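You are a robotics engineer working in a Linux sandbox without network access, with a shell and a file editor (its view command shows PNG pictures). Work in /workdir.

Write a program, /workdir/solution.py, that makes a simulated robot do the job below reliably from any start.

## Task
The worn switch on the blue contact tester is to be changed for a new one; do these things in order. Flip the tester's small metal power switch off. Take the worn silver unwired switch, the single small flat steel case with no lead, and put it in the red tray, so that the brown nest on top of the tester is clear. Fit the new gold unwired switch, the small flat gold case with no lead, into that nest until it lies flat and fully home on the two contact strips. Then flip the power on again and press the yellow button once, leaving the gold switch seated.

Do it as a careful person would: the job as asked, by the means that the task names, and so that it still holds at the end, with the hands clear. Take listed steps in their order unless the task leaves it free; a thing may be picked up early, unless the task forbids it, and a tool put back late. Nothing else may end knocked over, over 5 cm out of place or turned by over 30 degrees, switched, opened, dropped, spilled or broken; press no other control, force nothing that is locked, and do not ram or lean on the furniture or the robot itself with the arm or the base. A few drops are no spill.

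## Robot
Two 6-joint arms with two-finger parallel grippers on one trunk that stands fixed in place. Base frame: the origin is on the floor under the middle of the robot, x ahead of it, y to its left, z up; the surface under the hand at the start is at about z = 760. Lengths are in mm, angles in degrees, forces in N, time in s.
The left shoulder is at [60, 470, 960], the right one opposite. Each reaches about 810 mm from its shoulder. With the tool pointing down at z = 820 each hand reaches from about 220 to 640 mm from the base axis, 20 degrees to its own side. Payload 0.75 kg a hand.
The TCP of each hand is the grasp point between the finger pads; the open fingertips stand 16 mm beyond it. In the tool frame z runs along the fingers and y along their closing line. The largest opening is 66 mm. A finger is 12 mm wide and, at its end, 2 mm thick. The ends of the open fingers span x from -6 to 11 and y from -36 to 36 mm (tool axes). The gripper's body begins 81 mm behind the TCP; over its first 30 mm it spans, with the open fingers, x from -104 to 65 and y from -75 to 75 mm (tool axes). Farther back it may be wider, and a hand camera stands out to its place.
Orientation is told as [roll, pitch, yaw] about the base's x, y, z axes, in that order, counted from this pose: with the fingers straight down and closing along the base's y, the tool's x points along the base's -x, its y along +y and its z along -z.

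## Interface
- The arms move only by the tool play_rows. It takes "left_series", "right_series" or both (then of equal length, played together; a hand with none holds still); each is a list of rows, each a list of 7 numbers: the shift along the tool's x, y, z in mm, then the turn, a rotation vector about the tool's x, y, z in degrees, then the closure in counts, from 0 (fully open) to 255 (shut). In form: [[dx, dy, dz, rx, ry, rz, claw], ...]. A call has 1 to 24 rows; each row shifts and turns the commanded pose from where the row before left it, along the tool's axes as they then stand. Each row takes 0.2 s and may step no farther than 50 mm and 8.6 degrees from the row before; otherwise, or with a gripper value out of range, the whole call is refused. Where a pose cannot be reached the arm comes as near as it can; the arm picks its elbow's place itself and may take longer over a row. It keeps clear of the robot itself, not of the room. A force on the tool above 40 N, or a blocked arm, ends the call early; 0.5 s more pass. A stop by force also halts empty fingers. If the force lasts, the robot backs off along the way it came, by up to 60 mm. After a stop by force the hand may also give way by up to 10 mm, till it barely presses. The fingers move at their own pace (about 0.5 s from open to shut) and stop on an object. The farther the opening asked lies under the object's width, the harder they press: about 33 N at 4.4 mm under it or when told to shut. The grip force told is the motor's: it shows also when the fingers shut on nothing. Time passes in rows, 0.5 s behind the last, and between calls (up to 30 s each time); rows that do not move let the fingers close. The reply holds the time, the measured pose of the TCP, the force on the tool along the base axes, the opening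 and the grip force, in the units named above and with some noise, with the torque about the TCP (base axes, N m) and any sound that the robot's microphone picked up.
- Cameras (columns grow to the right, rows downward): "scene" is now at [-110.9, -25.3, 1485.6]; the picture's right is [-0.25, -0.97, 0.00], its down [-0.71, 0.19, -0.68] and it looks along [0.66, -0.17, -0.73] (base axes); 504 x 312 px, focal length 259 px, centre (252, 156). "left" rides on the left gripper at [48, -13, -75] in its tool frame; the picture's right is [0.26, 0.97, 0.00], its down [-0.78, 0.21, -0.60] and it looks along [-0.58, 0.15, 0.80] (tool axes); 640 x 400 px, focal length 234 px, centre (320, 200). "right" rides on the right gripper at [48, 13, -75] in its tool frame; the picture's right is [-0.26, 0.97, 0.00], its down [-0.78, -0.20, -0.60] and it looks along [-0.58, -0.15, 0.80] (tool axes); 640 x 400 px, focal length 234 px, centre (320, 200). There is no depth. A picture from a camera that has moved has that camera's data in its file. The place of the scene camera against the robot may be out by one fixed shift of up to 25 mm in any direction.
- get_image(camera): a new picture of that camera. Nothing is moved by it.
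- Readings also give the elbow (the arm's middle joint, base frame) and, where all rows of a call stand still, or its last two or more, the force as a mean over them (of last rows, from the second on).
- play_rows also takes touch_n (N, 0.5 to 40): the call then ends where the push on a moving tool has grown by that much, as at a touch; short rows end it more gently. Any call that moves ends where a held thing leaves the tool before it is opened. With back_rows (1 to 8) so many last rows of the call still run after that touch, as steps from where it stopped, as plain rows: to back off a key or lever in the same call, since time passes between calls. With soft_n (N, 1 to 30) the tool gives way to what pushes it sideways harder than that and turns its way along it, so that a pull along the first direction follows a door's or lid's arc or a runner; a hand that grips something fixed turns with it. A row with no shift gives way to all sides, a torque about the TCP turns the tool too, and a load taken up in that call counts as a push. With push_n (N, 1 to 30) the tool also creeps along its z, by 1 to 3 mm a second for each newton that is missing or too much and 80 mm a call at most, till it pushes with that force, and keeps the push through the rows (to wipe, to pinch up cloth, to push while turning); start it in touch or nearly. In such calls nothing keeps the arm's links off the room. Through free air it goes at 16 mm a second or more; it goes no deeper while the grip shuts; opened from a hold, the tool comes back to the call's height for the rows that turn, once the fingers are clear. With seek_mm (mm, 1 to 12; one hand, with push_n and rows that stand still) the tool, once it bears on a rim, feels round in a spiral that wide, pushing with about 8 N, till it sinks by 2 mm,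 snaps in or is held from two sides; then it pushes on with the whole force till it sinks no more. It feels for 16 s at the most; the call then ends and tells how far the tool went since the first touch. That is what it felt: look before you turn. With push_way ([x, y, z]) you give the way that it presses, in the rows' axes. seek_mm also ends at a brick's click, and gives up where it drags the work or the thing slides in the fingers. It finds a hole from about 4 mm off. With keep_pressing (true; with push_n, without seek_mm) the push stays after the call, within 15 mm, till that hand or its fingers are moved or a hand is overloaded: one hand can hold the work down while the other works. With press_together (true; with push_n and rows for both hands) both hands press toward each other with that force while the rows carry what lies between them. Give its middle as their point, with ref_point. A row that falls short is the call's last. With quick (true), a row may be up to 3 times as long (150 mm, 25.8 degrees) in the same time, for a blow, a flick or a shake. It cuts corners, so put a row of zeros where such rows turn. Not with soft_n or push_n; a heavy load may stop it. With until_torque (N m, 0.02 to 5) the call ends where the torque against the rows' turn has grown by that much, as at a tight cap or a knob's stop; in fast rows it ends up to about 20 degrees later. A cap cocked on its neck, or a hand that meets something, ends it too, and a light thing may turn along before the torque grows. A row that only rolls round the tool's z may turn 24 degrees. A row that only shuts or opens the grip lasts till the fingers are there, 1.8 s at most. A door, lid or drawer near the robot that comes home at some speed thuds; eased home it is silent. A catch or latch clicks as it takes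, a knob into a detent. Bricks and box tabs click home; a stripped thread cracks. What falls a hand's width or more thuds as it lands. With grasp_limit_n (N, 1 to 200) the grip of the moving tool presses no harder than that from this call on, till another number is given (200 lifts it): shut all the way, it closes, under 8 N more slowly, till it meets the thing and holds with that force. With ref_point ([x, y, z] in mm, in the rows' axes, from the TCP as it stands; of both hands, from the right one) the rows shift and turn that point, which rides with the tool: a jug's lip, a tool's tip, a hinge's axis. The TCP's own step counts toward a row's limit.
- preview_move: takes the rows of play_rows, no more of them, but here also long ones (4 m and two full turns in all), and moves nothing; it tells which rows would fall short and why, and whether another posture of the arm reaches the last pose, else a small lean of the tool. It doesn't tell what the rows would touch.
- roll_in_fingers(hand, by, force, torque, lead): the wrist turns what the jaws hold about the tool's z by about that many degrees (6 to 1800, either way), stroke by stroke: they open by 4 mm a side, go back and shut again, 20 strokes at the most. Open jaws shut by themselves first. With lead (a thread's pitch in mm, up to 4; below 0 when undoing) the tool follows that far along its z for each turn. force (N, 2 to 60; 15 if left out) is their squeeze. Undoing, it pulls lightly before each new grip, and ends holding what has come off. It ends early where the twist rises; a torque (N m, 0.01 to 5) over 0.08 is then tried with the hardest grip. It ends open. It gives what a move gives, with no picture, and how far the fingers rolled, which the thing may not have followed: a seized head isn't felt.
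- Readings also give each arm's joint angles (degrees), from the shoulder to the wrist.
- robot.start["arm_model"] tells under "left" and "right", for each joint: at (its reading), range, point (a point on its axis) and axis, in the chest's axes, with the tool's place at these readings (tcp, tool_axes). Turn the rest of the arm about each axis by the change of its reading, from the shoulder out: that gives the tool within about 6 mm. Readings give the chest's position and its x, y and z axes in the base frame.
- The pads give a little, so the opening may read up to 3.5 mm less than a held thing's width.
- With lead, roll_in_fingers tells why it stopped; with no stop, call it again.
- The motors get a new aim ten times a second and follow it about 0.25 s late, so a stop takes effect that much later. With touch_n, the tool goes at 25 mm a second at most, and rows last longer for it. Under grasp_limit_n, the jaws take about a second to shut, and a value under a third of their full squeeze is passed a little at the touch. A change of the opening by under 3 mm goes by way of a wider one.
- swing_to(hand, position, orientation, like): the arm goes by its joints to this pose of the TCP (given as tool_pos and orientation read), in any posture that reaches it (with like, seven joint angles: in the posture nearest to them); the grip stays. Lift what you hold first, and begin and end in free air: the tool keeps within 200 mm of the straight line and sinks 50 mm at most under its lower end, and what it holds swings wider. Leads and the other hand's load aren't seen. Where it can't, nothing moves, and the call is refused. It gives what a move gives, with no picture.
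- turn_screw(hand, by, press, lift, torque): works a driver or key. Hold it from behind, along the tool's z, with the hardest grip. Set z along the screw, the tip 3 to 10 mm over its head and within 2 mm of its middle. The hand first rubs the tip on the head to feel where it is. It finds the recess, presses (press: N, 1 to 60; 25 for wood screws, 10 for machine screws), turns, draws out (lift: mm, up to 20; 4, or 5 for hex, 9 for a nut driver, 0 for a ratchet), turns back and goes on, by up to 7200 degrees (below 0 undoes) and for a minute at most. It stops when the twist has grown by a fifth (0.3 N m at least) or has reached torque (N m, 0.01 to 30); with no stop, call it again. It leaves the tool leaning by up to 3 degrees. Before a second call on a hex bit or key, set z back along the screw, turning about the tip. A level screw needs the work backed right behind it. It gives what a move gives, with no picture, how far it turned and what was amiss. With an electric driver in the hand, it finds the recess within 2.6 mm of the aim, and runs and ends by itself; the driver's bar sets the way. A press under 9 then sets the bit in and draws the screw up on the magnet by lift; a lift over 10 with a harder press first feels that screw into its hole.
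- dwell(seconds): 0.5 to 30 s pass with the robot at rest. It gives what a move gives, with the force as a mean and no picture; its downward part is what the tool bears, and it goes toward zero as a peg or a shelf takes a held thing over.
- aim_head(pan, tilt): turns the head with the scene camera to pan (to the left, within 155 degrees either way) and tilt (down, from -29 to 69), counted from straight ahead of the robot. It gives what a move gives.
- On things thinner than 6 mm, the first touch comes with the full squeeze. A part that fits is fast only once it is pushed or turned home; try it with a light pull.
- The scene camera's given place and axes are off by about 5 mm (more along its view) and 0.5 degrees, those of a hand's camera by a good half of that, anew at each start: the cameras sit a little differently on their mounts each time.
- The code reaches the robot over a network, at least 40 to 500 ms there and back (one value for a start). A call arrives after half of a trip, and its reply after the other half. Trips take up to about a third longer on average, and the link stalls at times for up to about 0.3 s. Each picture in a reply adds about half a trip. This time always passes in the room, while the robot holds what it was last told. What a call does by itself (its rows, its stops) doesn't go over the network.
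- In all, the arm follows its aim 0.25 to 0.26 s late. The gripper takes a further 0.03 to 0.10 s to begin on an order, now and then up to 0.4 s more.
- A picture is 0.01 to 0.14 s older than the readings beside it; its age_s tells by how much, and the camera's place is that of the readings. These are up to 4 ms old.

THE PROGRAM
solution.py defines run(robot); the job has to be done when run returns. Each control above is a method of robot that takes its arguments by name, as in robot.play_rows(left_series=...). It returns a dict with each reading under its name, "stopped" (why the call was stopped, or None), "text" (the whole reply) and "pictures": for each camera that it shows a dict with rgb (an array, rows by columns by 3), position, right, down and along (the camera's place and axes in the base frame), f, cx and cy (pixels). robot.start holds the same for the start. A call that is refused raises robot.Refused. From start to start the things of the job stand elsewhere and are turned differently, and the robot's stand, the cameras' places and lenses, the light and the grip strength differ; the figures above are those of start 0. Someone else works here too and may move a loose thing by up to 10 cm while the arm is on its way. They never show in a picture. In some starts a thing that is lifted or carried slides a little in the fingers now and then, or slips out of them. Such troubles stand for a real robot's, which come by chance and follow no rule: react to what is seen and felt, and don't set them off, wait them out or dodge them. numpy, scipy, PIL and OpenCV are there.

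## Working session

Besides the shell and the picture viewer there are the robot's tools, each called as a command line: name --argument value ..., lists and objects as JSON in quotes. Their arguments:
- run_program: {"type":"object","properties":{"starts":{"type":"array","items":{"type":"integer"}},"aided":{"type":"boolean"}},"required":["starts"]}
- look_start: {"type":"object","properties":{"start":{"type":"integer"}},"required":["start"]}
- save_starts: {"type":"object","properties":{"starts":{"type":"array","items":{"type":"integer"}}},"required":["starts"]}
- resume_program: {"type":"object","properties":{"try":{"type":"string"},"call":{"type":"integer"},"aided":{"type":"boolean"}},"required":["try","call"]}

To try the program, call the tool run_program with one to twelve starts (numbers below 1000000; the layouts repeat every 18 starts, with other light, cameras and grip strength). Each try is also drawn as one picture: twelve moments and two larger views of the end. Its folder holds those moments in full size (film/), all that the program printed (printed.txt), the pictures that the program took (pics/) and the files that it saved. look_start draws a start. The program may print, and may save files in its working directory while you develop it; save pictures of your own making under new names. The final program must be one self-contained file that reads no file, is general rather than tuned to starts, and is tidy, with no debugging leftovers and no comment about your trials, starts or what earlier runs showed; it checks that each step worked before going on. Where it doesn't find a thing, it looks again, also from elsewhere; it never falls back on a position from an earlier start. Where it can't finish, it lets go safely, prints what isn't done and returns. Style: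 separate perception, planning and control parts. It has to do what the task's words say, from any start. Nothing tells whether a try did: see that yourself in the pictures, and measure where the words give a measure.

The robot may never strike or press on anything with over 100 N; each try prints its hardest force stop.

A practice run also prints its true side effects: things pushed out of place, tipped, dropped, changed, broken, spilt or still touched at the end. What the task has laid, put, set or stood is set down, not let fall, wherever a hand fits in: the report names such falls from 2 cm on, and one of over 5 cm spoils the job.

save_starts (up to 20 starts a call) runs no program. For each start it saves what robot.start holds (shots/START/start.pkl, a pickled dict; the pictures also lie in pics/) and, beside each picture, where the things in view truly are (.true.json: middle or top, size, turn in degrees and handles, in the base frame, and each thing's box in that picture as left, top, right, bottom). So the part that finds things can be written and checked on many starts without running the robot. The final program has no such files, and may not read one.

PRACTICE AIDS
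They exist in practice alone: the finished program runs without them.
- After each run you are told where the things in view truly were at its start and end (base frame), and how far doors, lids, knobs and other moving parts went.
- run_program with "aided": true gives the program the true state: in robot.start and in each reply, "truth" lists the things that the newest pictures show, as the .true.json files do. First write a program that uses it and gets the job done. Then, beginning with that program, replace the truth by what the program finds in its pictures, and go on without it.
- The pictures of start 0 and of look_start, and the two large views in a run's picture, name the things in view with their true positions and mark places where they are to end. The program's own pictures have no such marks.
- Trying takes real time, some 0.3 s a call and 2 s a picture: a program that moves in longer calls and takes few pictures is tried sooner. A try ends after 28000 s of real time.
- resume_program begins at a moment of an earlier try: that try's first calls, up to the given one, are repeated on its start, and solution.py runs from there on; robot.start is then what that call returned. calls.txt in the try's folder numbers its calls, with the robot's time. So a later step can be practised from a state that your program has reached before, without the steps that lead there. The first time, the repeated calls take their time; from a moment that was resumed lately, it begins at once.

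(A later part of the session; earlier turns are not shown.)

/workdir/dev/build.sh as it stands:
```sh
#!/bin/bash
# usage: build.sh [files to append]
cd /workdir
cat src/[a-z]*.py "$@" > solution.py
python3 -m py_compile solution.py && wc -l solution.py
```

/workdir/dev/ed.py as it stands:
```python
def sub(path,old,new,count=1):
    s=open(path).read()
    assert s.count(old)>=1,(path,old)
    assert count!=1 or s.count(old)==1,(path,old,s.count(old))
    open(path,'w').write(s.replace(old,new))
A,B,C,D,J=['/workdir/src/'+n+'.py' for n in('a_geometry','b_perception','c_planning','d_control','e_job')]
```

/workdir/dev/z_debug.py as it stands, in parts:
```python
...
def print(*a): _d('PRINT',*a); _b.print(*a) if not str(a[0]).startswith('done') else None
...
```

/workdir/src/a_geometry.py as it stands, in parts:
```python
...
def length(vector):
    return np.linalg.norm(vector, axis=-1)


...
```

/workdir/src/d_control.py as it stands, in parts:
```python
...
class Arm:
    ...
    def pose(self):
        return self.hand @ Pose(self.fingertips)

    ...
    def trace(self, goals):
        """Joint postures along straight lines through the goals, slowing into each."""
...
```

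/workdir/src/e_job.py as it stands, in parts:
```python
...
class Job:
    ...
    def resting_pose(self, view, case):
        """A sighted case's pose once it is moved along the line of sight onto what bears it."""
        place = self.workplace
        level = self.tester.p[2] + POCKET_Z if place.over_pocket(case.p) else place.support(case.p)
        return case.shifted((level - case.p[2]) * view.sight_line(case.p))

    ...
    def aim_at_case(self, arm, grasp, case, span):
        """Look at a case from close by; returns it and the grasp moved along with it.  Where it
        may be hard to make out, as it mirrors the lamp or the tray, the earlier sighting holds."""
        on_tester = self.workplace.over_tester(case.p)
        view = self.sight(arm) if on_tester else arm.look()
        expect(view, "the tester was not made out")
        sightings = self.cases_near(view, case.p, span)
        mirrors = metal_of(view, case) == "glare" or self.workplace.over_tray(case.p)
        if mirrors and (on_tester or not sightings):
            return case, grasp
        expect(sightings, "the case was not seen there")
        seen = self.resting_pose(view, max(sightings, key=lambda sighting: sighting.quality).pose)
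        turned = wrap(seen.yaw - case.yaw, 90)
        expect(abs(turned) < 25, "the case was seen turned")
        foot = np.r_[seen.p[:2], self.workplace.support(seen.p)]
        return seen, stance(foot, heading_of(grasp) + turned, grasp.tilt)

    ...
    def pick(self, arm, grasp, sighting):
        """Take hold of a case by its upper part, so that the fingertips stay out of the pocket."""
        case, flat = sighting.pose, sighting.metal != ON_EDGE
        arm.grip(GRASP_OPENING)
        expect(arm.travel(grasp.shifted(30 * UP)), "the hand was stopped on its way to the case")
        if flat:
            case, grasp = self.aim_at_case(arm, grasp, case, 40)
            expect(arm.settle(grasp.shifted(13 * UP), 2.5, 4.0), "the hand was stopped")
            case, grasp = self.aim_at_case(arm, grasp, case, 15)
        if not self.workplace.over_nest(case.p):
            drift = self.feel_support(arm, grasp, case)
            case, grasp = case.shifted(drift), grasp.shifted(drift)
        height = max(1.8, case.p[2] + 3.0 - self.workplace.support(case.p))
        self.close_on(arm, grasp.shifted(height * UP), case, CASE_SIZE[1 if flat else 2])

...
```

run_program --starts '[3,12,13,17]' --aided true

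```text
start 3: the program ran to its end; ended at 356 s after 212 calls; force stops 0; side effects: spare was dropped, not set down; unwired switch was let fall 10 cm into its place; picture: runs/039_start3/film.png
truly, at the start (base frame, mm): tester power switch middle [501.0, 107.0, 839.0], turned to 18.0 degrees (shut -18.0, open 18.0); red parts tray top [320.0, -20.0, 763.0], turned -90.0 degrees; unwired switch middle [340.0, 200.0, 764.0], turned -90.0 degrees; tester nest top [500.0, 232.0, 830.0], turned -90.0 degrees; test button middle [497.0, 160.0, 827.0], slid to -0.0 (shut 0.0, open 4.0); parts tray middle [320.0, -20.0, 780.0], turned -90.0 degrees; wired switch middle [314.0, 549.0, 843.0], turned -47.0 degrees; white sleeve bunch middle [475.0, 558.0, 822.0], turned -87.0 degrees; switch bunch middle [473.0, 530.0, 789.0], turned -90.0 degrees; switch bunch middle [536.0, 482.0, 805.0], turned -90.0 degrees; white sleeve bunch middle [540.0, 529.0, 828.0], turned -91.0 degrees; switch bunch middle [463.0, 609.0, 821.0], turned -90.0 degrees; heat dial middle [514.0, -131.0, 845.0], turned to 0.0 degrees (shut 0.0, open 180.0); wired switch middle [346.0, 644.0, 858.0], turned -72.0 degrees; wired switch middle [327.0, 600.0, 805.0], turned -159.0 degrees; cooling fan switch middle [510.0, -186.0, 852.0], turned to -18.0 degrees (shut -18.0, open 18.0)
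truly, at the end (base frame, mm): tester power switch middle [501.0, 107.0, 839.0], turned to 18.0 degrees (shut -18.0, open 18.0); unwired switch middle [280.0, 27.0, 768.0], turned 93.0 degrees; red parts tray top [322.0, -23.0, 763.0], turned -90.0 degrees; tester nest top [500.0, 232.0, 830.0], turned -90.0 degrees; test button middle [497.0, 160.0, 827.0], slid to -0.0 (shut 0.0, open 4.0); wired switch middle [346.0, 644.0, 858.0], turned -72.0 degrees; white sleeve bunch middle [475.0, 558.0, 822.0], turned -87.0 degrees; switch bunch middle [473.0, 530.0, 789.0], turned -90.0 degrees; switch bunch middle [463.0, 609.0, 821.0], turned -90.0 degrees; switch bunch middle [536.0, 482.0, 805.0], turned -90.0 degrees; heat dial middle [514.0, -131.0, 845.0], turned to 0.0 degrees (shut 0.0, open 180.0); white sleeve bunch middle [540.0, 529.0, 828.0], turned -91.0 degrees; wired switch middle [401.0, 666.0, 858.0], turned -91.0 degrees; wired switch middle [328.0, 696.0, 870.0], turned -100.0 degrees; wired switch middle [386.0, 698.0, 857.0], turned -75.0 degrees; steel case middle [283.0, 663.0, 764.0], turned -106.0 degrees
truly, parts that move: tester power switch turns from -18 (shut) to 18 (open) degrees: 18 at the start, 18 to 18 on the way, 18 at the end; test button slides from 0 (shut) to 4 (open) mm: -0 at the start, -0 to -0 on the way, -0 at the end; heat dial turns from 0 (shut) to 180 (open) degrees: 0 at the start, 0 to 0 on the way, 0 at the end; cooling fan switch turns from -18 (shut) to 18 (open) degrees: -18 at the start, -18 to -18 on the way, -18 at the end
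ok looks 12-25 PRINT FOUND PICK LAY_ASI FOUND PICK LAY_IN_ FOUND
ok looks 30-52 PRINT FOUND(edge) TOPPLE FOUND FOUND PRINT

start 12: the program ran to its end; ended at 862 s after 538 calls; force stops 1, the hardest at 46 N; side effects: spare was dropped, not set down; unwired switch was let fall 9 cm into its place; picture: runs/039_start12/film.png
truly, at the start (base frame, mm): tester power switch middle [501.0, 7.0, 839.0], turned to 18.0 degrees (shut -18.0, open 18.0); unwired switch middle [500.0, 115.0, 836.0], turned -90.0 degrees; red parts tray top [320.0, -120.0, 763.0], turned -90.0 degrees; unwired switch middle [340.0, 100.0, 764.0], turned -90.0 degrees; tester nest top [500.0, 132.0, 830.0], turned -90.0 degrees; test button middle [497.0, 60.0, 827.0], slid to -0.0 (shut 0.0, open 4.0); parts tray middle [320.0, -120.0, 780.0], turned -90.0 degrees; heat dial middle [514.0, -231.0, 845.0], turned to 0.0 degrees (shut 0.0, open 180.0); wired switch middle [314.0, 449.0, 843.0], turned -47.0 degrees; switch bunch middle [536.0, 382.0, 805.0], turned -90.0 degrees; switch bunch middle [473.0, 430.0, 789.0], turned -90.0 degrees; white sleeve bunch middle [475.0, 458.0, 822.0], turned -87.0 degrees; white sleeve bunch middle [540.0, 429.0, 828.0], turned -91.0 degrees; switch bunch middle [464.0, 509.0, 821.0], turned -90.0 degrees; wired switch middle [327.0, 500.0, 805.0], turned -159.0 degrees; wired switch middle [346.0, 544.0, 858.0], turned -72.0 degrees
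truly, at the end (base frame, mm): tester power switch middle [501.0, 7.0, 839.0], turned to 18.0 degrees (shut -18.0, open 18.0); unwired switch middle [357.0, -88.0, 775.0], turned 30.0 degrees; red parts tray top [351.0, -91.0, 763.0], turned -89.0 degrees; unwired switch middle [357.0, -89.0, 768.0], turned -150.0 degrees; tester nest top [500.0, 132.0, 830.0], turned -90.0 degrees; test button middle [497.0, 60.0, 827.0], slid to -0.0 (shut 0.0, open 4.0); wired switch middle [314.0, 449.0, 843.0], turned -47.0 degrees; wired switch middle [346.0, 544.0, 858.0], turned -72.0 degrees; wired switch middle [328.0, 596.0, 870.0], turned -100.0 degrees; white sleeve bunch middle [475.0, 458.0, 822.0], turned -87.0 degrees; wired switch middle [401.0, 566.0, 858.0], turned -91.0 degrees; switch bunch middle [464.0, 509.0, 821.0], turned -90.0 degrees; cooling fan switch middle [510.0, -286.0, 852.0], turned to -18.0 degrees (shut -18.0, open 18.0); switch bunch middle [473.0, 430.0, 789.0], turned -90.0 degrees; wired switch middle [386.0, 598.0, 857.0], turned -75.0 degrees; heat dial middle [514.0, -231.0, 845.0], turned to 0.0 degrees (shut 0.0, open 180.0)
truly, parts that move: tester power switch turns from -18 (shut) to 18 (open) degrees: 18 at the start, 18 to 18 on the way, 18 at the end; test button slides from 0 (shut) to 4 (open) mm: -0 at the start, -0 to -0 on the way, -0 at the end; heat dial turns from 0 (shut) to 180 (open) degrees: 0 at the start, 0 to 0 on the way, 0 at the end; cooling fan switch turns from -18 (shut) to 18 (open) degrees: -18 at the start, -18 to -18 on the way, -18 at the end
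ok looks 14-28 PRINT FOUND(edge) TOPPLE PICK LAY_ASI FOUND(edge) TOPPLE FOUND PICK LAY_IN_ FOUND
ok looks 31-44 PRINT FOUND(edge) TOPPLE PICK LAY_ASI FOUND(edge) TOPPLE FOUND PICK LAY_IN_ FOUND
ok looks 47-56 PRINT FOUND PICK LAY_IN_ FOUND
ok looks 60-117 PRINT FOUND(edge) TOPPLE PICK PRINT FOUND(edge) TOPPLE PICK PRINT FOUND(edge) TOPPLE PICK LAY_ASI FOUND(edge) TOPPLE FOUND PICK PRINT FOUND PICK LAY_IN_ FOUND PICK LAY_IN_ FOUND

start 13: the program ran to its end; ended at 520 s after 315 calls; force stops 0; side effects: spare was dropped, not set down; unwired switch was let fall 9 cm into its place; picture: runs/039_start13/film.png
truly, at the start (base frame, mm): unwired switch middle [500.0, 215.0, 836.0], turned -90.0 degrees; red parts tray top [359.0, -132.0, 763.0], turned -82.0 degrees; unwired switch middle [376.0, 145.0, 764.0], turned 113.0 degrees; tester nest top [500.0, 232.0, 830.0], turned -90.0 degrees; test button middle [497.0, 160.0, 827.0], slid to -0.0 (shut 0.0, open 4.0); parts tray middle [359.0, -132.0, 780.0], turned -82.0 degrees; heat dial middle [514.0, -131.0, 845.0], turned to 0.0 degrees (shut 0.0, open 180.0); cooling fan switch middle [510.0, -186.0, 852.0], turned to -18.0 degrees (shut -18.0, open 18.0); wired switch middle [314.0, 549.0, 843.0], turned -47.0 degrees; switch bunch middle [536.0, 482.0, 805.0], turned -90.0 degrees; switch bunch middle [473.0, 530.0, 789.0], turned -90.0 degrees; white sleeve bunch middle [475.0, 558.0, 822.0], turned -87.0 degrees; white sleeve bunch middle [540.0, 529.0, 828.0], turned -91.0 degrees; switch bunch middle [463.0, 609.0, 821.0], turned -90.0 degrees; wired switch middle [327.0, 600.0, 805.0], turned -159.0 degrees; wired switch middle [346.0, 644.0, 858.0], turned -72.0 degrees
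truly, at the end (base frame, mm): tester power switch middle [501.0, 107.0, 839.0], turned to 18.0 degrees (shut -18.0, open 18.0); unwired switch middle [366.0, -119.0, 768.0], turned 29.0 degrees; red parts tray top [367.0, -121.0, 763.0], turned -82.0 degrees; unwired switch middle [376.0, 145.0, 764.0], turned 113.0 degrees; tester nest top [500.0, 232.0, 830.0], turned -90.0 degrees; test button middle [497.0, 160.0, 827.0], slid to -0.0 (shut 0.0, open 4.0); wired switch middle [314.0, 549.0, 843.0], turned -47.0 degrees; wired switch middle [346.0, 644.0, 858.0], turned -72.0 degrees; white sleeve bunch middle [475.0, 558.0, 822.0], turned -87.0 degrees; switch bunch middle [473.0, 530.0, 789.0], turned -90.0 degrees; switch bunch middle [463.0, 609.0, 821.0], turned -90.0 degrees; parts tray middle [367.0, -121.0, 780.0], turned -82.0 degrees; switch bunch middle [536.0, 482.0, 805.0], turned -90.0 degrees; wired switch middle [401.0, 666.0, 858.0], turned -91.0 degrees; wired switch middle [328.0, 696.0, 870.0], turned -100.0 degrees; white sleeve bunch middle [540.0, 529.0, 828.0], turned -91.0 degrees
truly, parts that move: test button slides from 0 (shut) to 4 (open) mm: -0 at the start, -0 to -0 on the way, -0 at the end; heat dial turns from 0 (shut) to 180 (open) degrees: 0 at the start, 0 to 0 on the way, 0 at the end; cooling fan switch turns from -18 (shut) to 18 (open) degrees: -18 at the start, -18 to -18 on the way, -18 at the end; tester power switch turns from -18 (shut) to 18 (open) degrees: 18 at the start, 18 to 18 on the way, 18 at the end
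ok looks 18-28 PRINT FOUND PICK LAY_ASI FOUND PICK LAY_IN_ FOUND
ok looks 31-39 PRINT FOUND PICK LAY_IN_ FOUND
ok looks 42-49 PRINT FOUND PICK LAY_IN_ FOUND
ok looks 52-64 PRINT FOUND(edge) TOPPLE FOUND PICK LAY_IN_ FOUND

start 17: the program ran to its end; ended at 281 s after 140 calls; force stops 0; side effects: spare was dropped, not set down; unwired switch was let fall 10 cm into its place; picture: runs/039_start17/film.png
truly, at the start (base frame, mm): tester power switch middle [501.0, -93.0, 839.0], turned to 18.0 degrees (shut -18.0, open 18.0); unwired switch middle [495.0, 33.0, 835.0], turned 8.0 degrees; red parts tray top [353.0, -190.0, 763.0], turned 159.0 degrees; unwired switch middle [354.0, 53.0, 764.0], turned -107.0 degrees; tester nest top [500.0, 32.0, 830.0], turned -90.0 degrees; wired switch middle [314.0, 349.0, 843.0], turned -47.0 degrees; parts tray middle [353.0, -190.0, 780.0], turned 159.0 degrees; white sleeve bunch middle [475.0, 358.0, 822.0], turned -87.0 degrees; switch bunch middle [473.0, 330.0, 789.0], turned -90.0 degrees; switch bunch middle [536.0, 282.0, 805.0], turned -90.0 degrees; switch bunch middle [464.0, 409.0, 821.0], turned -90.0 degrees; wired switch middle [327.0, 400.0, 805.0], turned -159.0 degrees; wired switch middle [346.0, 444.0, 858.0], turned -72.0 degrees; heat dial middle [514.0, -331.0, 845.0], turned to 0.0 degrees (shut 0.0, open 180.0); white sleeve bunch middle [540.0, 329.0, 828.0], turned -91.0 degrees; steel case middle [267.0, 381.0, 764.0], turned -110.0 degrees
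truly, at the end (base frame, mm): tester power switch middle [501.0, -93.0, 839.0], turned to 18.0 degrees (shut -18.0, open 18.0); unwired switch middle [416.0, -183.0, 768.0], turned -136.0 degrees; red parts tray top [354.0, -189.0, 763.0], turned 159.0 degrees; unwired switch middle [354.0, 53.0, 764.0], turned -107.0 degrees; tester nest top [500.0, 32.0, 830.0], turned -90.0 degrees; test button middle [497.0, -40.0, 827.0], slid to -0.0 (shut 0.0, open 4.0); wired switch middle [314.0, 349.0, 843.0], turned -47.0 degrees; wired switch middle [346.0, 444.0, 858.0], turned -72.0 degrees; wired switch middle [328.0, 496.0, 870.0], turned -100.0 degrees; wired switch middle [401.0, 466.0, 858.0], turned -91.0 degrees; wired switch middle [386.0, 498.0, 857.0], turned -75.0 degrees; switch bunch middle [464.0, 409.0, 821.0], turned -90.0 degrees; wired switch middle [310.0, 463.0, 789.0], turned -81.0 degrees; white sleeve bunch middle [475.0, 358.0, 822.0], turned -87.0 degrees; steel case middle [267.0, 381.0, 764.0], turned -110.0 degrees; switch lead middle [464.0, 472.0, 845.0]
truly, parts that move: tester power switch turns from -18 (shut) to 18 (open) degrees: 18 at the start, 18 to 18 on the way, 18 at the end; heat dial turns from 0 (shut) to 180 (open) degrees: 0 at the start, 0 to 0 on the way, 0 at the end; test button slides from 0 (shut) to 4 (open) mm: -0 at the start, -0 to -0 on the way, -0 at the end; cooling fan switch turns from -18 (shut) to 18 (open) degrees: -18 at the start, -18 to -18 on the way, -18 at the end
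ok looks 21-36 PRINT FOUND FOUND FOUND PRINT
```

```bash
cd /workdir && t=runs/039_start12/trace.txt; n=$(grep -n '^DROP' $t | tail -1 | cut -d: -f1); tail -n +$n $t | grep -v '   move' | grep -v '  correct \[' | grep -v '  grip 66'| grep -v '^UNB\|^LET_GO\|^LOCATE' | cut -c1-170 | awk '/^FOUND|^PLAN|^PRINT|STOP|^PICK|^LAY|grip 0|touch|leads|NOVEL/{print;next} /  true/{if($0!=last)print; last=$0}'
```

```text
PRINT silver switch: dropped; looking again
  leads [[-161.0, -202.0]]
  true [-155. -199.  -60.] y13 t90 [-160.  -32.  -72.] y-90 t0
NOVELTIES [[350.0, -86.0], [450.0, -150.0], [446.0, -106.0]]
FOUND [-152.1 -202.   -69. ] y-177.6 t0.0 q1.75 on edge
PLAN 351 ('right', 63, 32, 'skew', -30) handover
PLANTOPPLE inf None [-152.1 -202.   -69. ] y-177.6 t0.0
PICK
  touch 1.128914467721529
  grip 0 r tip[-154.2 -201.1  -62.3] h63 l32 w0.0
PRINT silver switch: the fingers did not close on the case; looking again
  leads [[-161.0, -202.0], [-152.0, -202.0], [-154.0, -211.0], [-54.0, -275.0], [-58.0, -231.0]]
  true [-150. -187.  -60.] y73 t90 [-160.  -32.  -72.] y-90 t0
NOVELTIES [[446.0, -198.0], [450.0, -138.0], [310.0, -126.0]]
FOUND [-145.5 -192.2  -69. ] y134.1 t0.0 q1.75 on edge
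PLAN 708 ('right', 104, 16, 'skew', -30) handover
PLANTOPPLE inf None [-145.5 -192.2  -69. ] y134.1 t0.0
PICK
  STOP stopped in row 3 (right hand): the force on the tool passed its limit at 46 N (the readings are from after the stop); the commanded pose is now the measured one []
  touch 1.0074820623633514
PRINT silver switch: the fingertips met something beside the case; looking again
  leads [[-161.0, -202.0], [-145.0, -192.0], [-152.0, -202.0], [-154.0, -211.0], [-54.0, -275.0], [-58.0, -231.0], [-58.0, -323.0], [-54.0, -263.0], [-194.0, -251.0]]
  true [-143. -175.  -60.] y75 t90 [-160.  -32.  -72.] y-90 t0
NOVELTIES [[450.0, -162.0], [426.0, -50.0], [306.0, -178.0]]
FOUND [-140.5 -177.2  -69. ] y138.7 t0.0 q1.75 on edge
PLAN 810 ('right', 79, 24, 'skew', 30) handover
PLANTOPPLE inf None [-140.5 -177.2  -69. ] y138.7 t0.0
PICK
  touch 0.2981825068627586
  grip 0 r tip[-140.4 -175.3  -62.9] h79 l24 w6.5
LAY_ASIDE
  touch 0.28489549586731755
  leads [[-202.0, -76.0]]
  true [-198.  -63.  -64.] y99 t90 [-160.  -32.  -72.] y-90 t0
FOUND [-194.4  -66.7  -72. ] y77.2 t0.0 q1.75 on edge
PLAN 7 ('left', -13, 0, 'skew', 0) handover
PLANTOPPLE 3 ('left', -30, 0, array([-215.9,  -61.8,  -63. ])) [-194.4  -66.7  -72. ] y77.2 t0.0
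  grip 0 l tip[-232.5  229.7  215.5] h-0 l2 w0.0
  leads [[-202.0, -76.0], [-194.0, -67.0]]
  true 
FOUND [-158.3  -61.2  -72. ] y13.8 t0.0 q1.86 silver
PLAN 38 ('right', 14, 24, 'skew', 0) direct
PICK
  STOP None ['right hand out of reach, approached as far as the arm can'] [2.5, 15.8, 16.6]
  touch 0.001435227534329897
PRINT silver switch: the fingertips met something beside the case; looking again
  leads [[-202.0, -76.0], [-158.0, -61.0], [-194.0, -67.0]]
  true [-164.  -71.  -72.] y13 t180 [-160.  -33.  -72.] y-88 t0
FOUND [-161.6  -72.   -72. ] y14.0 t0.0 q1.85 silver
PLAN 37 ('right', 104, 16, 'skew', 0) direct
PICK
  touch 0.2045948830011639
  grip 0 r tip[-162.   -34.1  -64.7] h92 l16 w17.6
  grip 0 r tip[-163.3  -32.9  -63.5] h92 l16 w17.6
  grip 0 r tip[-163.1  -35.9  -68.6] h92 l16 w17.8
LAY_IN_TRAY
  touch 0.49709431303665497
  leads [[-145.0, -222.0]]
  true [-164.  -71.  -72.] y13 t180 [-144. -222.  -68.] y-150 t0
NOVELTIES [[338.0, -182.0], [426.0, -38.0], [442.0, -174.0]]
FOUND [-160.3  -71.5  -72. ] y12.7 t0.0 q1.71 silver
PLAN 30 ('right', 13, 24, 'skew', 0) direct
PICK
  touch 0.1987455466277197
  grip 0 r tip[-163.4  -70.9  -67.8] h14 l24 w17.8
LAY_IN_TRAY
  touch 0.4840110647818392
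  leads [[-143.0, -220.0]]
  true [-143. -220.  -61.] y30 t180 [-143. -221.  -68.] y-150 t0
FOUND [-138.3 -223.5  -69. ] y32.0 t0.0 q1.96 silver
```

```bash
cd /workdir && ls runs/034_start66 runs/035_start66; cat runs/035_start66/printed.txt | tail; cat > dev/t67.py <<'E'
import glob,re,numpy as np
num=r'\[\s*(-?[\d.]+)\s+(-?[\d.]+)\s+(-?[\d.]+)\s*\]'
rows=[]
for f in sorted(glob.glob('runs/0[123]*_start*/trace.txt')):
    if int(f[5:8])<18: continue
    found=None; pick=False
    for l in open(f):
        m=re.match('FOUND '+num,l)
        if m: found=np.array(m.groups(),float); pick=False
        if l.startswith('PICK'): pick=True
        if l.startswith('  cases') and pick:
            m=re.search(num,l); rows.append((np.linalg.norm((np.array(m.groups(),float)-found)[:2]),f[5:16],found[2])); pick=False
d=np.array([r[0] for r in rows]); print(len(d),np.percentile(d,[50,90,99,100]))
print([(round(a),b,c) for a,b,c in sorted(rows)[::-1][:16]])
E
python3 dev/t67.py
```

```text
runs/034_start66:
calls.txt
film
film.png
pics
printed.txt
solution.py

runs/035_start66:
calls.txt
film
film.png
lag.pkl
log.pkl
pics
printed.txt
solution.py
tester.pkl
trace.txtTraceback (most recent call last):
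  File "/workdir/dev/t67.py", line 12, in <module>
    m=re.search(num,l); rows.append((np.linalg.norm((np.array(m.groups(),float)-found)[:2]),f[5:16],found[2])); pick=False
                                                     ~~~~~~~~~~~~~~~~~~~~~~~~~~^~~~~~
TypeError: unsupported operand type(s) for -: 'float' and 'NoneType'
```

```bash
cd /workdir && sed -i "s/if l.startswith('  cases') and pick:/if l.startswith('  cases') and pick and found is not None:/" dev/t67.py && python3 dev/t67.py; cat runs/035_start66/calls.txt | tail -3; grep -E '^(FOUND|PLAN|PRINT|TOPPLE|LAY)' runs/035_start66/trace.txt | cut -c1-120
```

```text
489 [  1.52315462   5.77643983 210.28426725 277.90259085]
[(278, '036_start17', np.float64(-69.0)), (275, '039_start12', np.float64(-69.0)), (268, '036_start15', np.float64(-69.0)), (253, '032_start24', np.float64(0.0)), (213, '036_start17', np.float64(-69.0)), (210, '038_start8/', np.float64(-69.0)), (208, '036_start13', np.float64(-69.0)), (204, '038_start8/', np.float64(-69.0)), (183, '038_start6/', np.float64(-69.0)), (178, '037_start3/', np.float64(-69.0)), (169, '039_start12', np.float64(-69.0)), (167, '028_start35', np.float64(-2.0)), (167, '039_start17', np.float64(0.0)), (164, '036_start17', np.float64(0.0)), (161, '038_start8/', np.float64(-69.0)), (145, '039_start12', np.float64(-69.0))]
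149 176.5 s play_rows
150 176.6 s get_image
151 180.2 s play_rows
PRINT done: find the tester
PRINT done: switch the power off
FOUND [  0.4 -16.9   0. ] y90.9 t0.0 q1.89 silver
PLAN 53 ('left', 0, 8, 'skew', 0) direct
LAY_IN_TRAY
FOUND [-182.5 -232.2  -69. ] y-0.3 t0.0 q2.07 silver
PRINT done: put the silver switch in the red tray
FOUND [-159.8  -33.1  -72. ] y89.8 t0.0 q2.18 gold
PLAN 59 ('left', -1, 8, 'skew', 0) direct
FOUND [ 2.5 -1.1 -2. ] y89.6 t0.0 q2.17 gold
PLAN 58 ('left', -1, 8, 'skew', 0) direct
FOUND [-1.2  1.  -2. ] y90.1 t0.0 q2.04 gold
PRINT done: seat the gold switch in the nest
PRINT done: switch the power on
PRINT done: press the yellow button
```

```bash
cd /workdir && sed -i "s/        if l.startswith('PICK'): pick=True/        if l.startswith('PICK'): pick=True\n        if l.startswith('LOCATE'): pick=False/" dev/t67.py && python3 dev/t67.py
```

```text
421 [ 1.5132746   4.1761226  24.32353986 42.95963221]
[(43, '029_start26', np.float64(-2.0)), (42, '031_start53', np.float64(-2.0)), (36, '039_start12', np.float64(-72.0)), (30, '039_start12', np.float64(-72.0)), (24, '031_start53', np.float64(-2.0)), (24, '035_start66', np.float64(-2.0)), (19, '026_start22', np.float64(-9.2)), (17, '026_start22', np.float64(-9.2)), (14, '026_start16', np.float64(-72.0)), (11, '037_start3/', np.float64(-69.0)), (11, '026_start22', np.float64(-9.2)), (11, '023_start22', np.float64(-69.0)), (9, '037_start3/', np.float64(-69.0)), (9, '023_start22', np.float64(-72.0)), (9, '031_start60', np.float64(-72.0)), (9, '030_start43', np.float64(-9.2))]
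```

```bash
cd /workdir && for r in 029_start26 031_start53 035_start66; do echo == $r; awk '/^FOUND/{print} /^PICK/{p=1} /^(LOCATE|SEAT|LAY)/{p=0} p&&/cases|grip 0|PRINT|look#/{print}' runs/$r/trace.txt | cut -c1-150 | tail -n 22; done
```

```text
== 029_start26
FOUND [ 3.8 -7.4  0. ] y90.1 t0.0 q2.09 gold
 look#107 l tip[ 4.9 -7.7 31.5] h3 l32 w48.0
  cases 832 | [ 4.2 -7.5  0. ] y89.2 t0.0 q2.13 gold crowded | [38.8 -3.   0. ] y88.1 t0.0 q1.65 silver crowded
  cases 823 | [14.8 -5.9 -9.2] y88.1 t0.0 q1.98 gold crowded | [15.8 -9.8 -9.2] y176.9 t0.0 q1.51 gold crowded
 look#108 l tip[ 5.7 -9.1 16.3] h2 l32 w48.0
  cases 832 | [ 4.4 -7.7  0. ] y88.1 t0.0 q2.21 gold crowded
  cases 823 | [15.4 -4.3 -9.2] y90.8 t0.0 q1.67 gold crowded
  grip 0 l tip[ 5.3 -7.5  7. ] h2 l32 w22.6
 look#109 l tip[-0.6  0.1 27.1] h3 l32 w22.6
 look#110 l tip[-0.4 -4.6 13.1] h3 l32 w22.6
FOUND [ 3.3 -6.2  0. ] y90.3 t0.0 q1.86 gold
FOUND [ 2.6 -6.2  0. ] y91.3 t0.0 q1.88 gold
 look#122 l tip[ 1.2 -6.7 33.4] h4 l32 w47.7
  cases 832 | [ 3.1 -6.2  0. ] y91.1 t0.0 q2.09 gold crowded | [36.1 -0.4  0. ] y178.4 t0.0 q1.59 silver crowded
  cases 823 | [11.1 -4.2 -9.2] y98.4 t0.0 q1.74 gold crowded
 look#123 l tip[ 4.2 -7.5 13.2] h4 l32 w47.7
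  cases 832 | [ 1.8 -5.9  0. ] y94.5 t0.0 q1.89 gold crowded | [  3.6 -14.9   0. ] y89.1 t0.0 q1.49 gold crowded
  cases 823 | [16.1 -4.5 -9.2] y91.6 t0.0 q1.63 gold crowded
  grip 0 l tip[ 1.6 -6.2  5.3] h8 l32 w22.9
 look#124 l tip[-1.9  0.  23.7] h3 l31 w22.9
 look#125 l tip[-2.9 -3.3 12.7] h3 l32 w22.9
FOUND [ 4.5 -6.4  0. ] y87.3 t0.0 q1.84 gold
== 031_start53
  cases 832 | [-2.2  1.2  0. ] y91.0 t0.0 q2.13 gold crowded | [39.8 18.7  0. ] y-179.6 t0.0 q1.47 glare crowded
  cases 823 | [ 8.9  3.3 -9.2] y88.9 t0.0 q1.63 gold crowded
 look#30 l tip[ 1.3  0.8 17.2] h1 l32 w48.0
  cases 832 | [-2.4  0.8  0. ] y89.6 t0.0 q2.25 gold crowded
  cases 823 | [10.3  4.  -9.2] y88.5 t0.0 q1.62 gold crowded
  grip 0 l tip[1.5 2.  3.2] h-1 l32 w22.9
FOUND [-0.5  0.8 -2. ] y90.0 t0.0 q2.16 gold
 look#39 l tip[-0.6  0.8 32.6] h-0 l32 w47.9
  cases 832 | [-2.3  0.9  0. ] y90.7 t0.0 q2.07 gold crowded
  cases 823 | [ 8.7  2.6 -9.2] y90.7 t0.0 q1.77 gold crowded
 look#40 l tip[ 0.1  1.2 15.2] h1 l32 w47.9
  cases 832 | [-2.6  0.3  0. ] y89.9 t0.0 q2.28 gold crowded
  cases 823 | [ 9.4 -1.6 -9.2] y-179.6 t0.0 q1.53 gold crowded
  grip 0 l tip[ 0.7 -0.   3.2] h-1 l32 w22.8
FOUND [ 0.7  1.  -2. ] y89.6 t0.0 q2.02 gold
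 look#49 l tip[-0.1  0.6 32.2] h-1 l32 w47.9
  cases 832 | [-1.   0.9  0. ] y90.4 t0.0 q2.03 gold crowded
  cases 823 | [10.   2.9 -9.2] y88.2 t0.0 q1.61 gold crowded
 look#50 l tip[ 0.5  1.5 13.2] h-0 l32 w47.9
  cases 832 | [-2.   0.4  0. ] y89.5 t0.0 q2.13 gold crowded
  grip 0 l tip[1.1 1.4 3.6] h-0 l32 w22.9
FOUND [ 0.5 -0.8 -2. ] y89.1 t0.0 q2.05 gold
== 035_start66
  cases 832 | [  0.6 -16.9   0. ] y90.8 t0.0 q1.98 silver 
  cases 823 | [  6.9 -15.3  -9.2] y90.1 t0.0 q1.80 silver 
 look#9 l tip[  1.  -18.3  13.4] h0 l8 w48.1
  cases 832 | [  0.6 -15.5   0. ] y91.3 t0.0 q1.77 silver crowded
  cases 823 | [  7.9 -14.9  -9.2] y89.7 t0.0 q1.65 silver 
  grip 0 l tip[  0.6 -16.6   4.6] h1 l8 w22.9
FOUND [-182.5 -232.2  -69. ] y-0.3 t0.0 q2.07 silver
FOUND [-159.8  -33.1  -72. ] y89.8 t0.0 q2.18 gold
 look#14 l tip[-161.1  -32.4  -39.3] h-0 l8 w47.7
  cases 760 | [-159.4  -32.5  -72. ] y90.3 t0.0 q1.96 gold 
 look#15 l tip[-159.7  -32.5  -59.2] h0 l8 w47.7
  cases 760 | [-159.2  -32.6  -72. ] y89.5 t0.0 q1.97 gold 
  grip 0 l tip[-160.   -31.9  -68.4] h-1 l7 w22.9
FOUND [ 2.5 -1.1 -2. ] y89.6 t0.0 q2.17 gold
 look#23 l tip[ 1.8 -1.4 29.3] h-1 l8 w47.7
  cases 832 | [24.8 -9.2  0. ] y89.5 t0.0 q1.48 silver  | [ 2.3 -0.3  0. ] y101.4 t0.0 q1.47 gold crowded
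  cases 823 | [ 7.9  0.4 -9.2] y89.4 t0.0 q1.81 gold crowded
 look#24 l tip[ 4.  -0.7 12.4] h11 l8 w47.7
  cases 832 | [ 1.5 -2.   0. ] y89.1 t0.0 q1.89 gold crowded
  cases 823 | [ 8.4  1.5 -9.2] y89.6 t0.0 q1.93 gold 
  grip 0 l tip[ 2.3 -1.8  3.6] h-2 l8 w22.9
FOUND [-1.2  1.  -2. ] y90.1 t0.0 q2.04 gold
```

```bash
cd /workdir && python3 - <<'E'
exec(open('dev/ed.py').read())
sub(J,'''        seen = self.resting_pose(view, max(sightings, key=lambda sighting: sighting.quality).pose)
''','''        best = max(sightings, key=lambda seen: seen.quality - length(seen.pose.p - case.p) / 40)
        seen = self.resting_pose(view, best.pose)
''')
sub(J,"self.aim_at_case(arm, grasp, case, 40)","self.aim_at_case(arm, grasp, case, 24)")
E
dev/build.sh dev/z_debug.py; python3 dev/lint.py; grep -n "def aim_at_case" -A20 src/e_job.py
```

```text
1943 solution.py
333:    def aim_at_case(self, arm, grasp, case, span):
334-        """Look at a case from close by; returns it and the grasp moved along with it.  Where it
335-        may be hard to make out, as it mirrors the lamp or the tray, the earlier sighting holds."""
336-        on_tester = self.workplace.over_tester(case.p)
337-        view = self.sight(arm) if on_tester else arm.look()
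338-        expect(view, "the tester was not made out")
339-        sightings = self.cases_near(view, case.p, span)
340-        mirrors = metal_of(view, case) == "glare" or self.workplace.over_tray(case.p)
341-        if mirrors and (on_tester or not sightings):
342-            return case, grasp
343-        expect(sightings, "the case was not seen there")
344-        best = max(sightings, key=lambda seen: seen.quality - length(seen.pose.p - case.p) / 40)
345-        seen = self.resting_pose(view, best.pose)
346-        turned = wrap(seen.yaw - case.yaw, 90)
347-        expect(abs(turned) < 25, "the case was seen turned")
348-        foot = np.r_[seen.p[:2], self.workplace.support(seen.p)]
349-        return seen, stance(foot, heading_of(grasp) + turned, grasp.tilt)
350-
351-    def feel_support(self, arm, grasp, case):
352-        """Set the open fingertips down beside a case to learn the hand's true height; returns
353-        how far the case then lies from where it was seen."""
```

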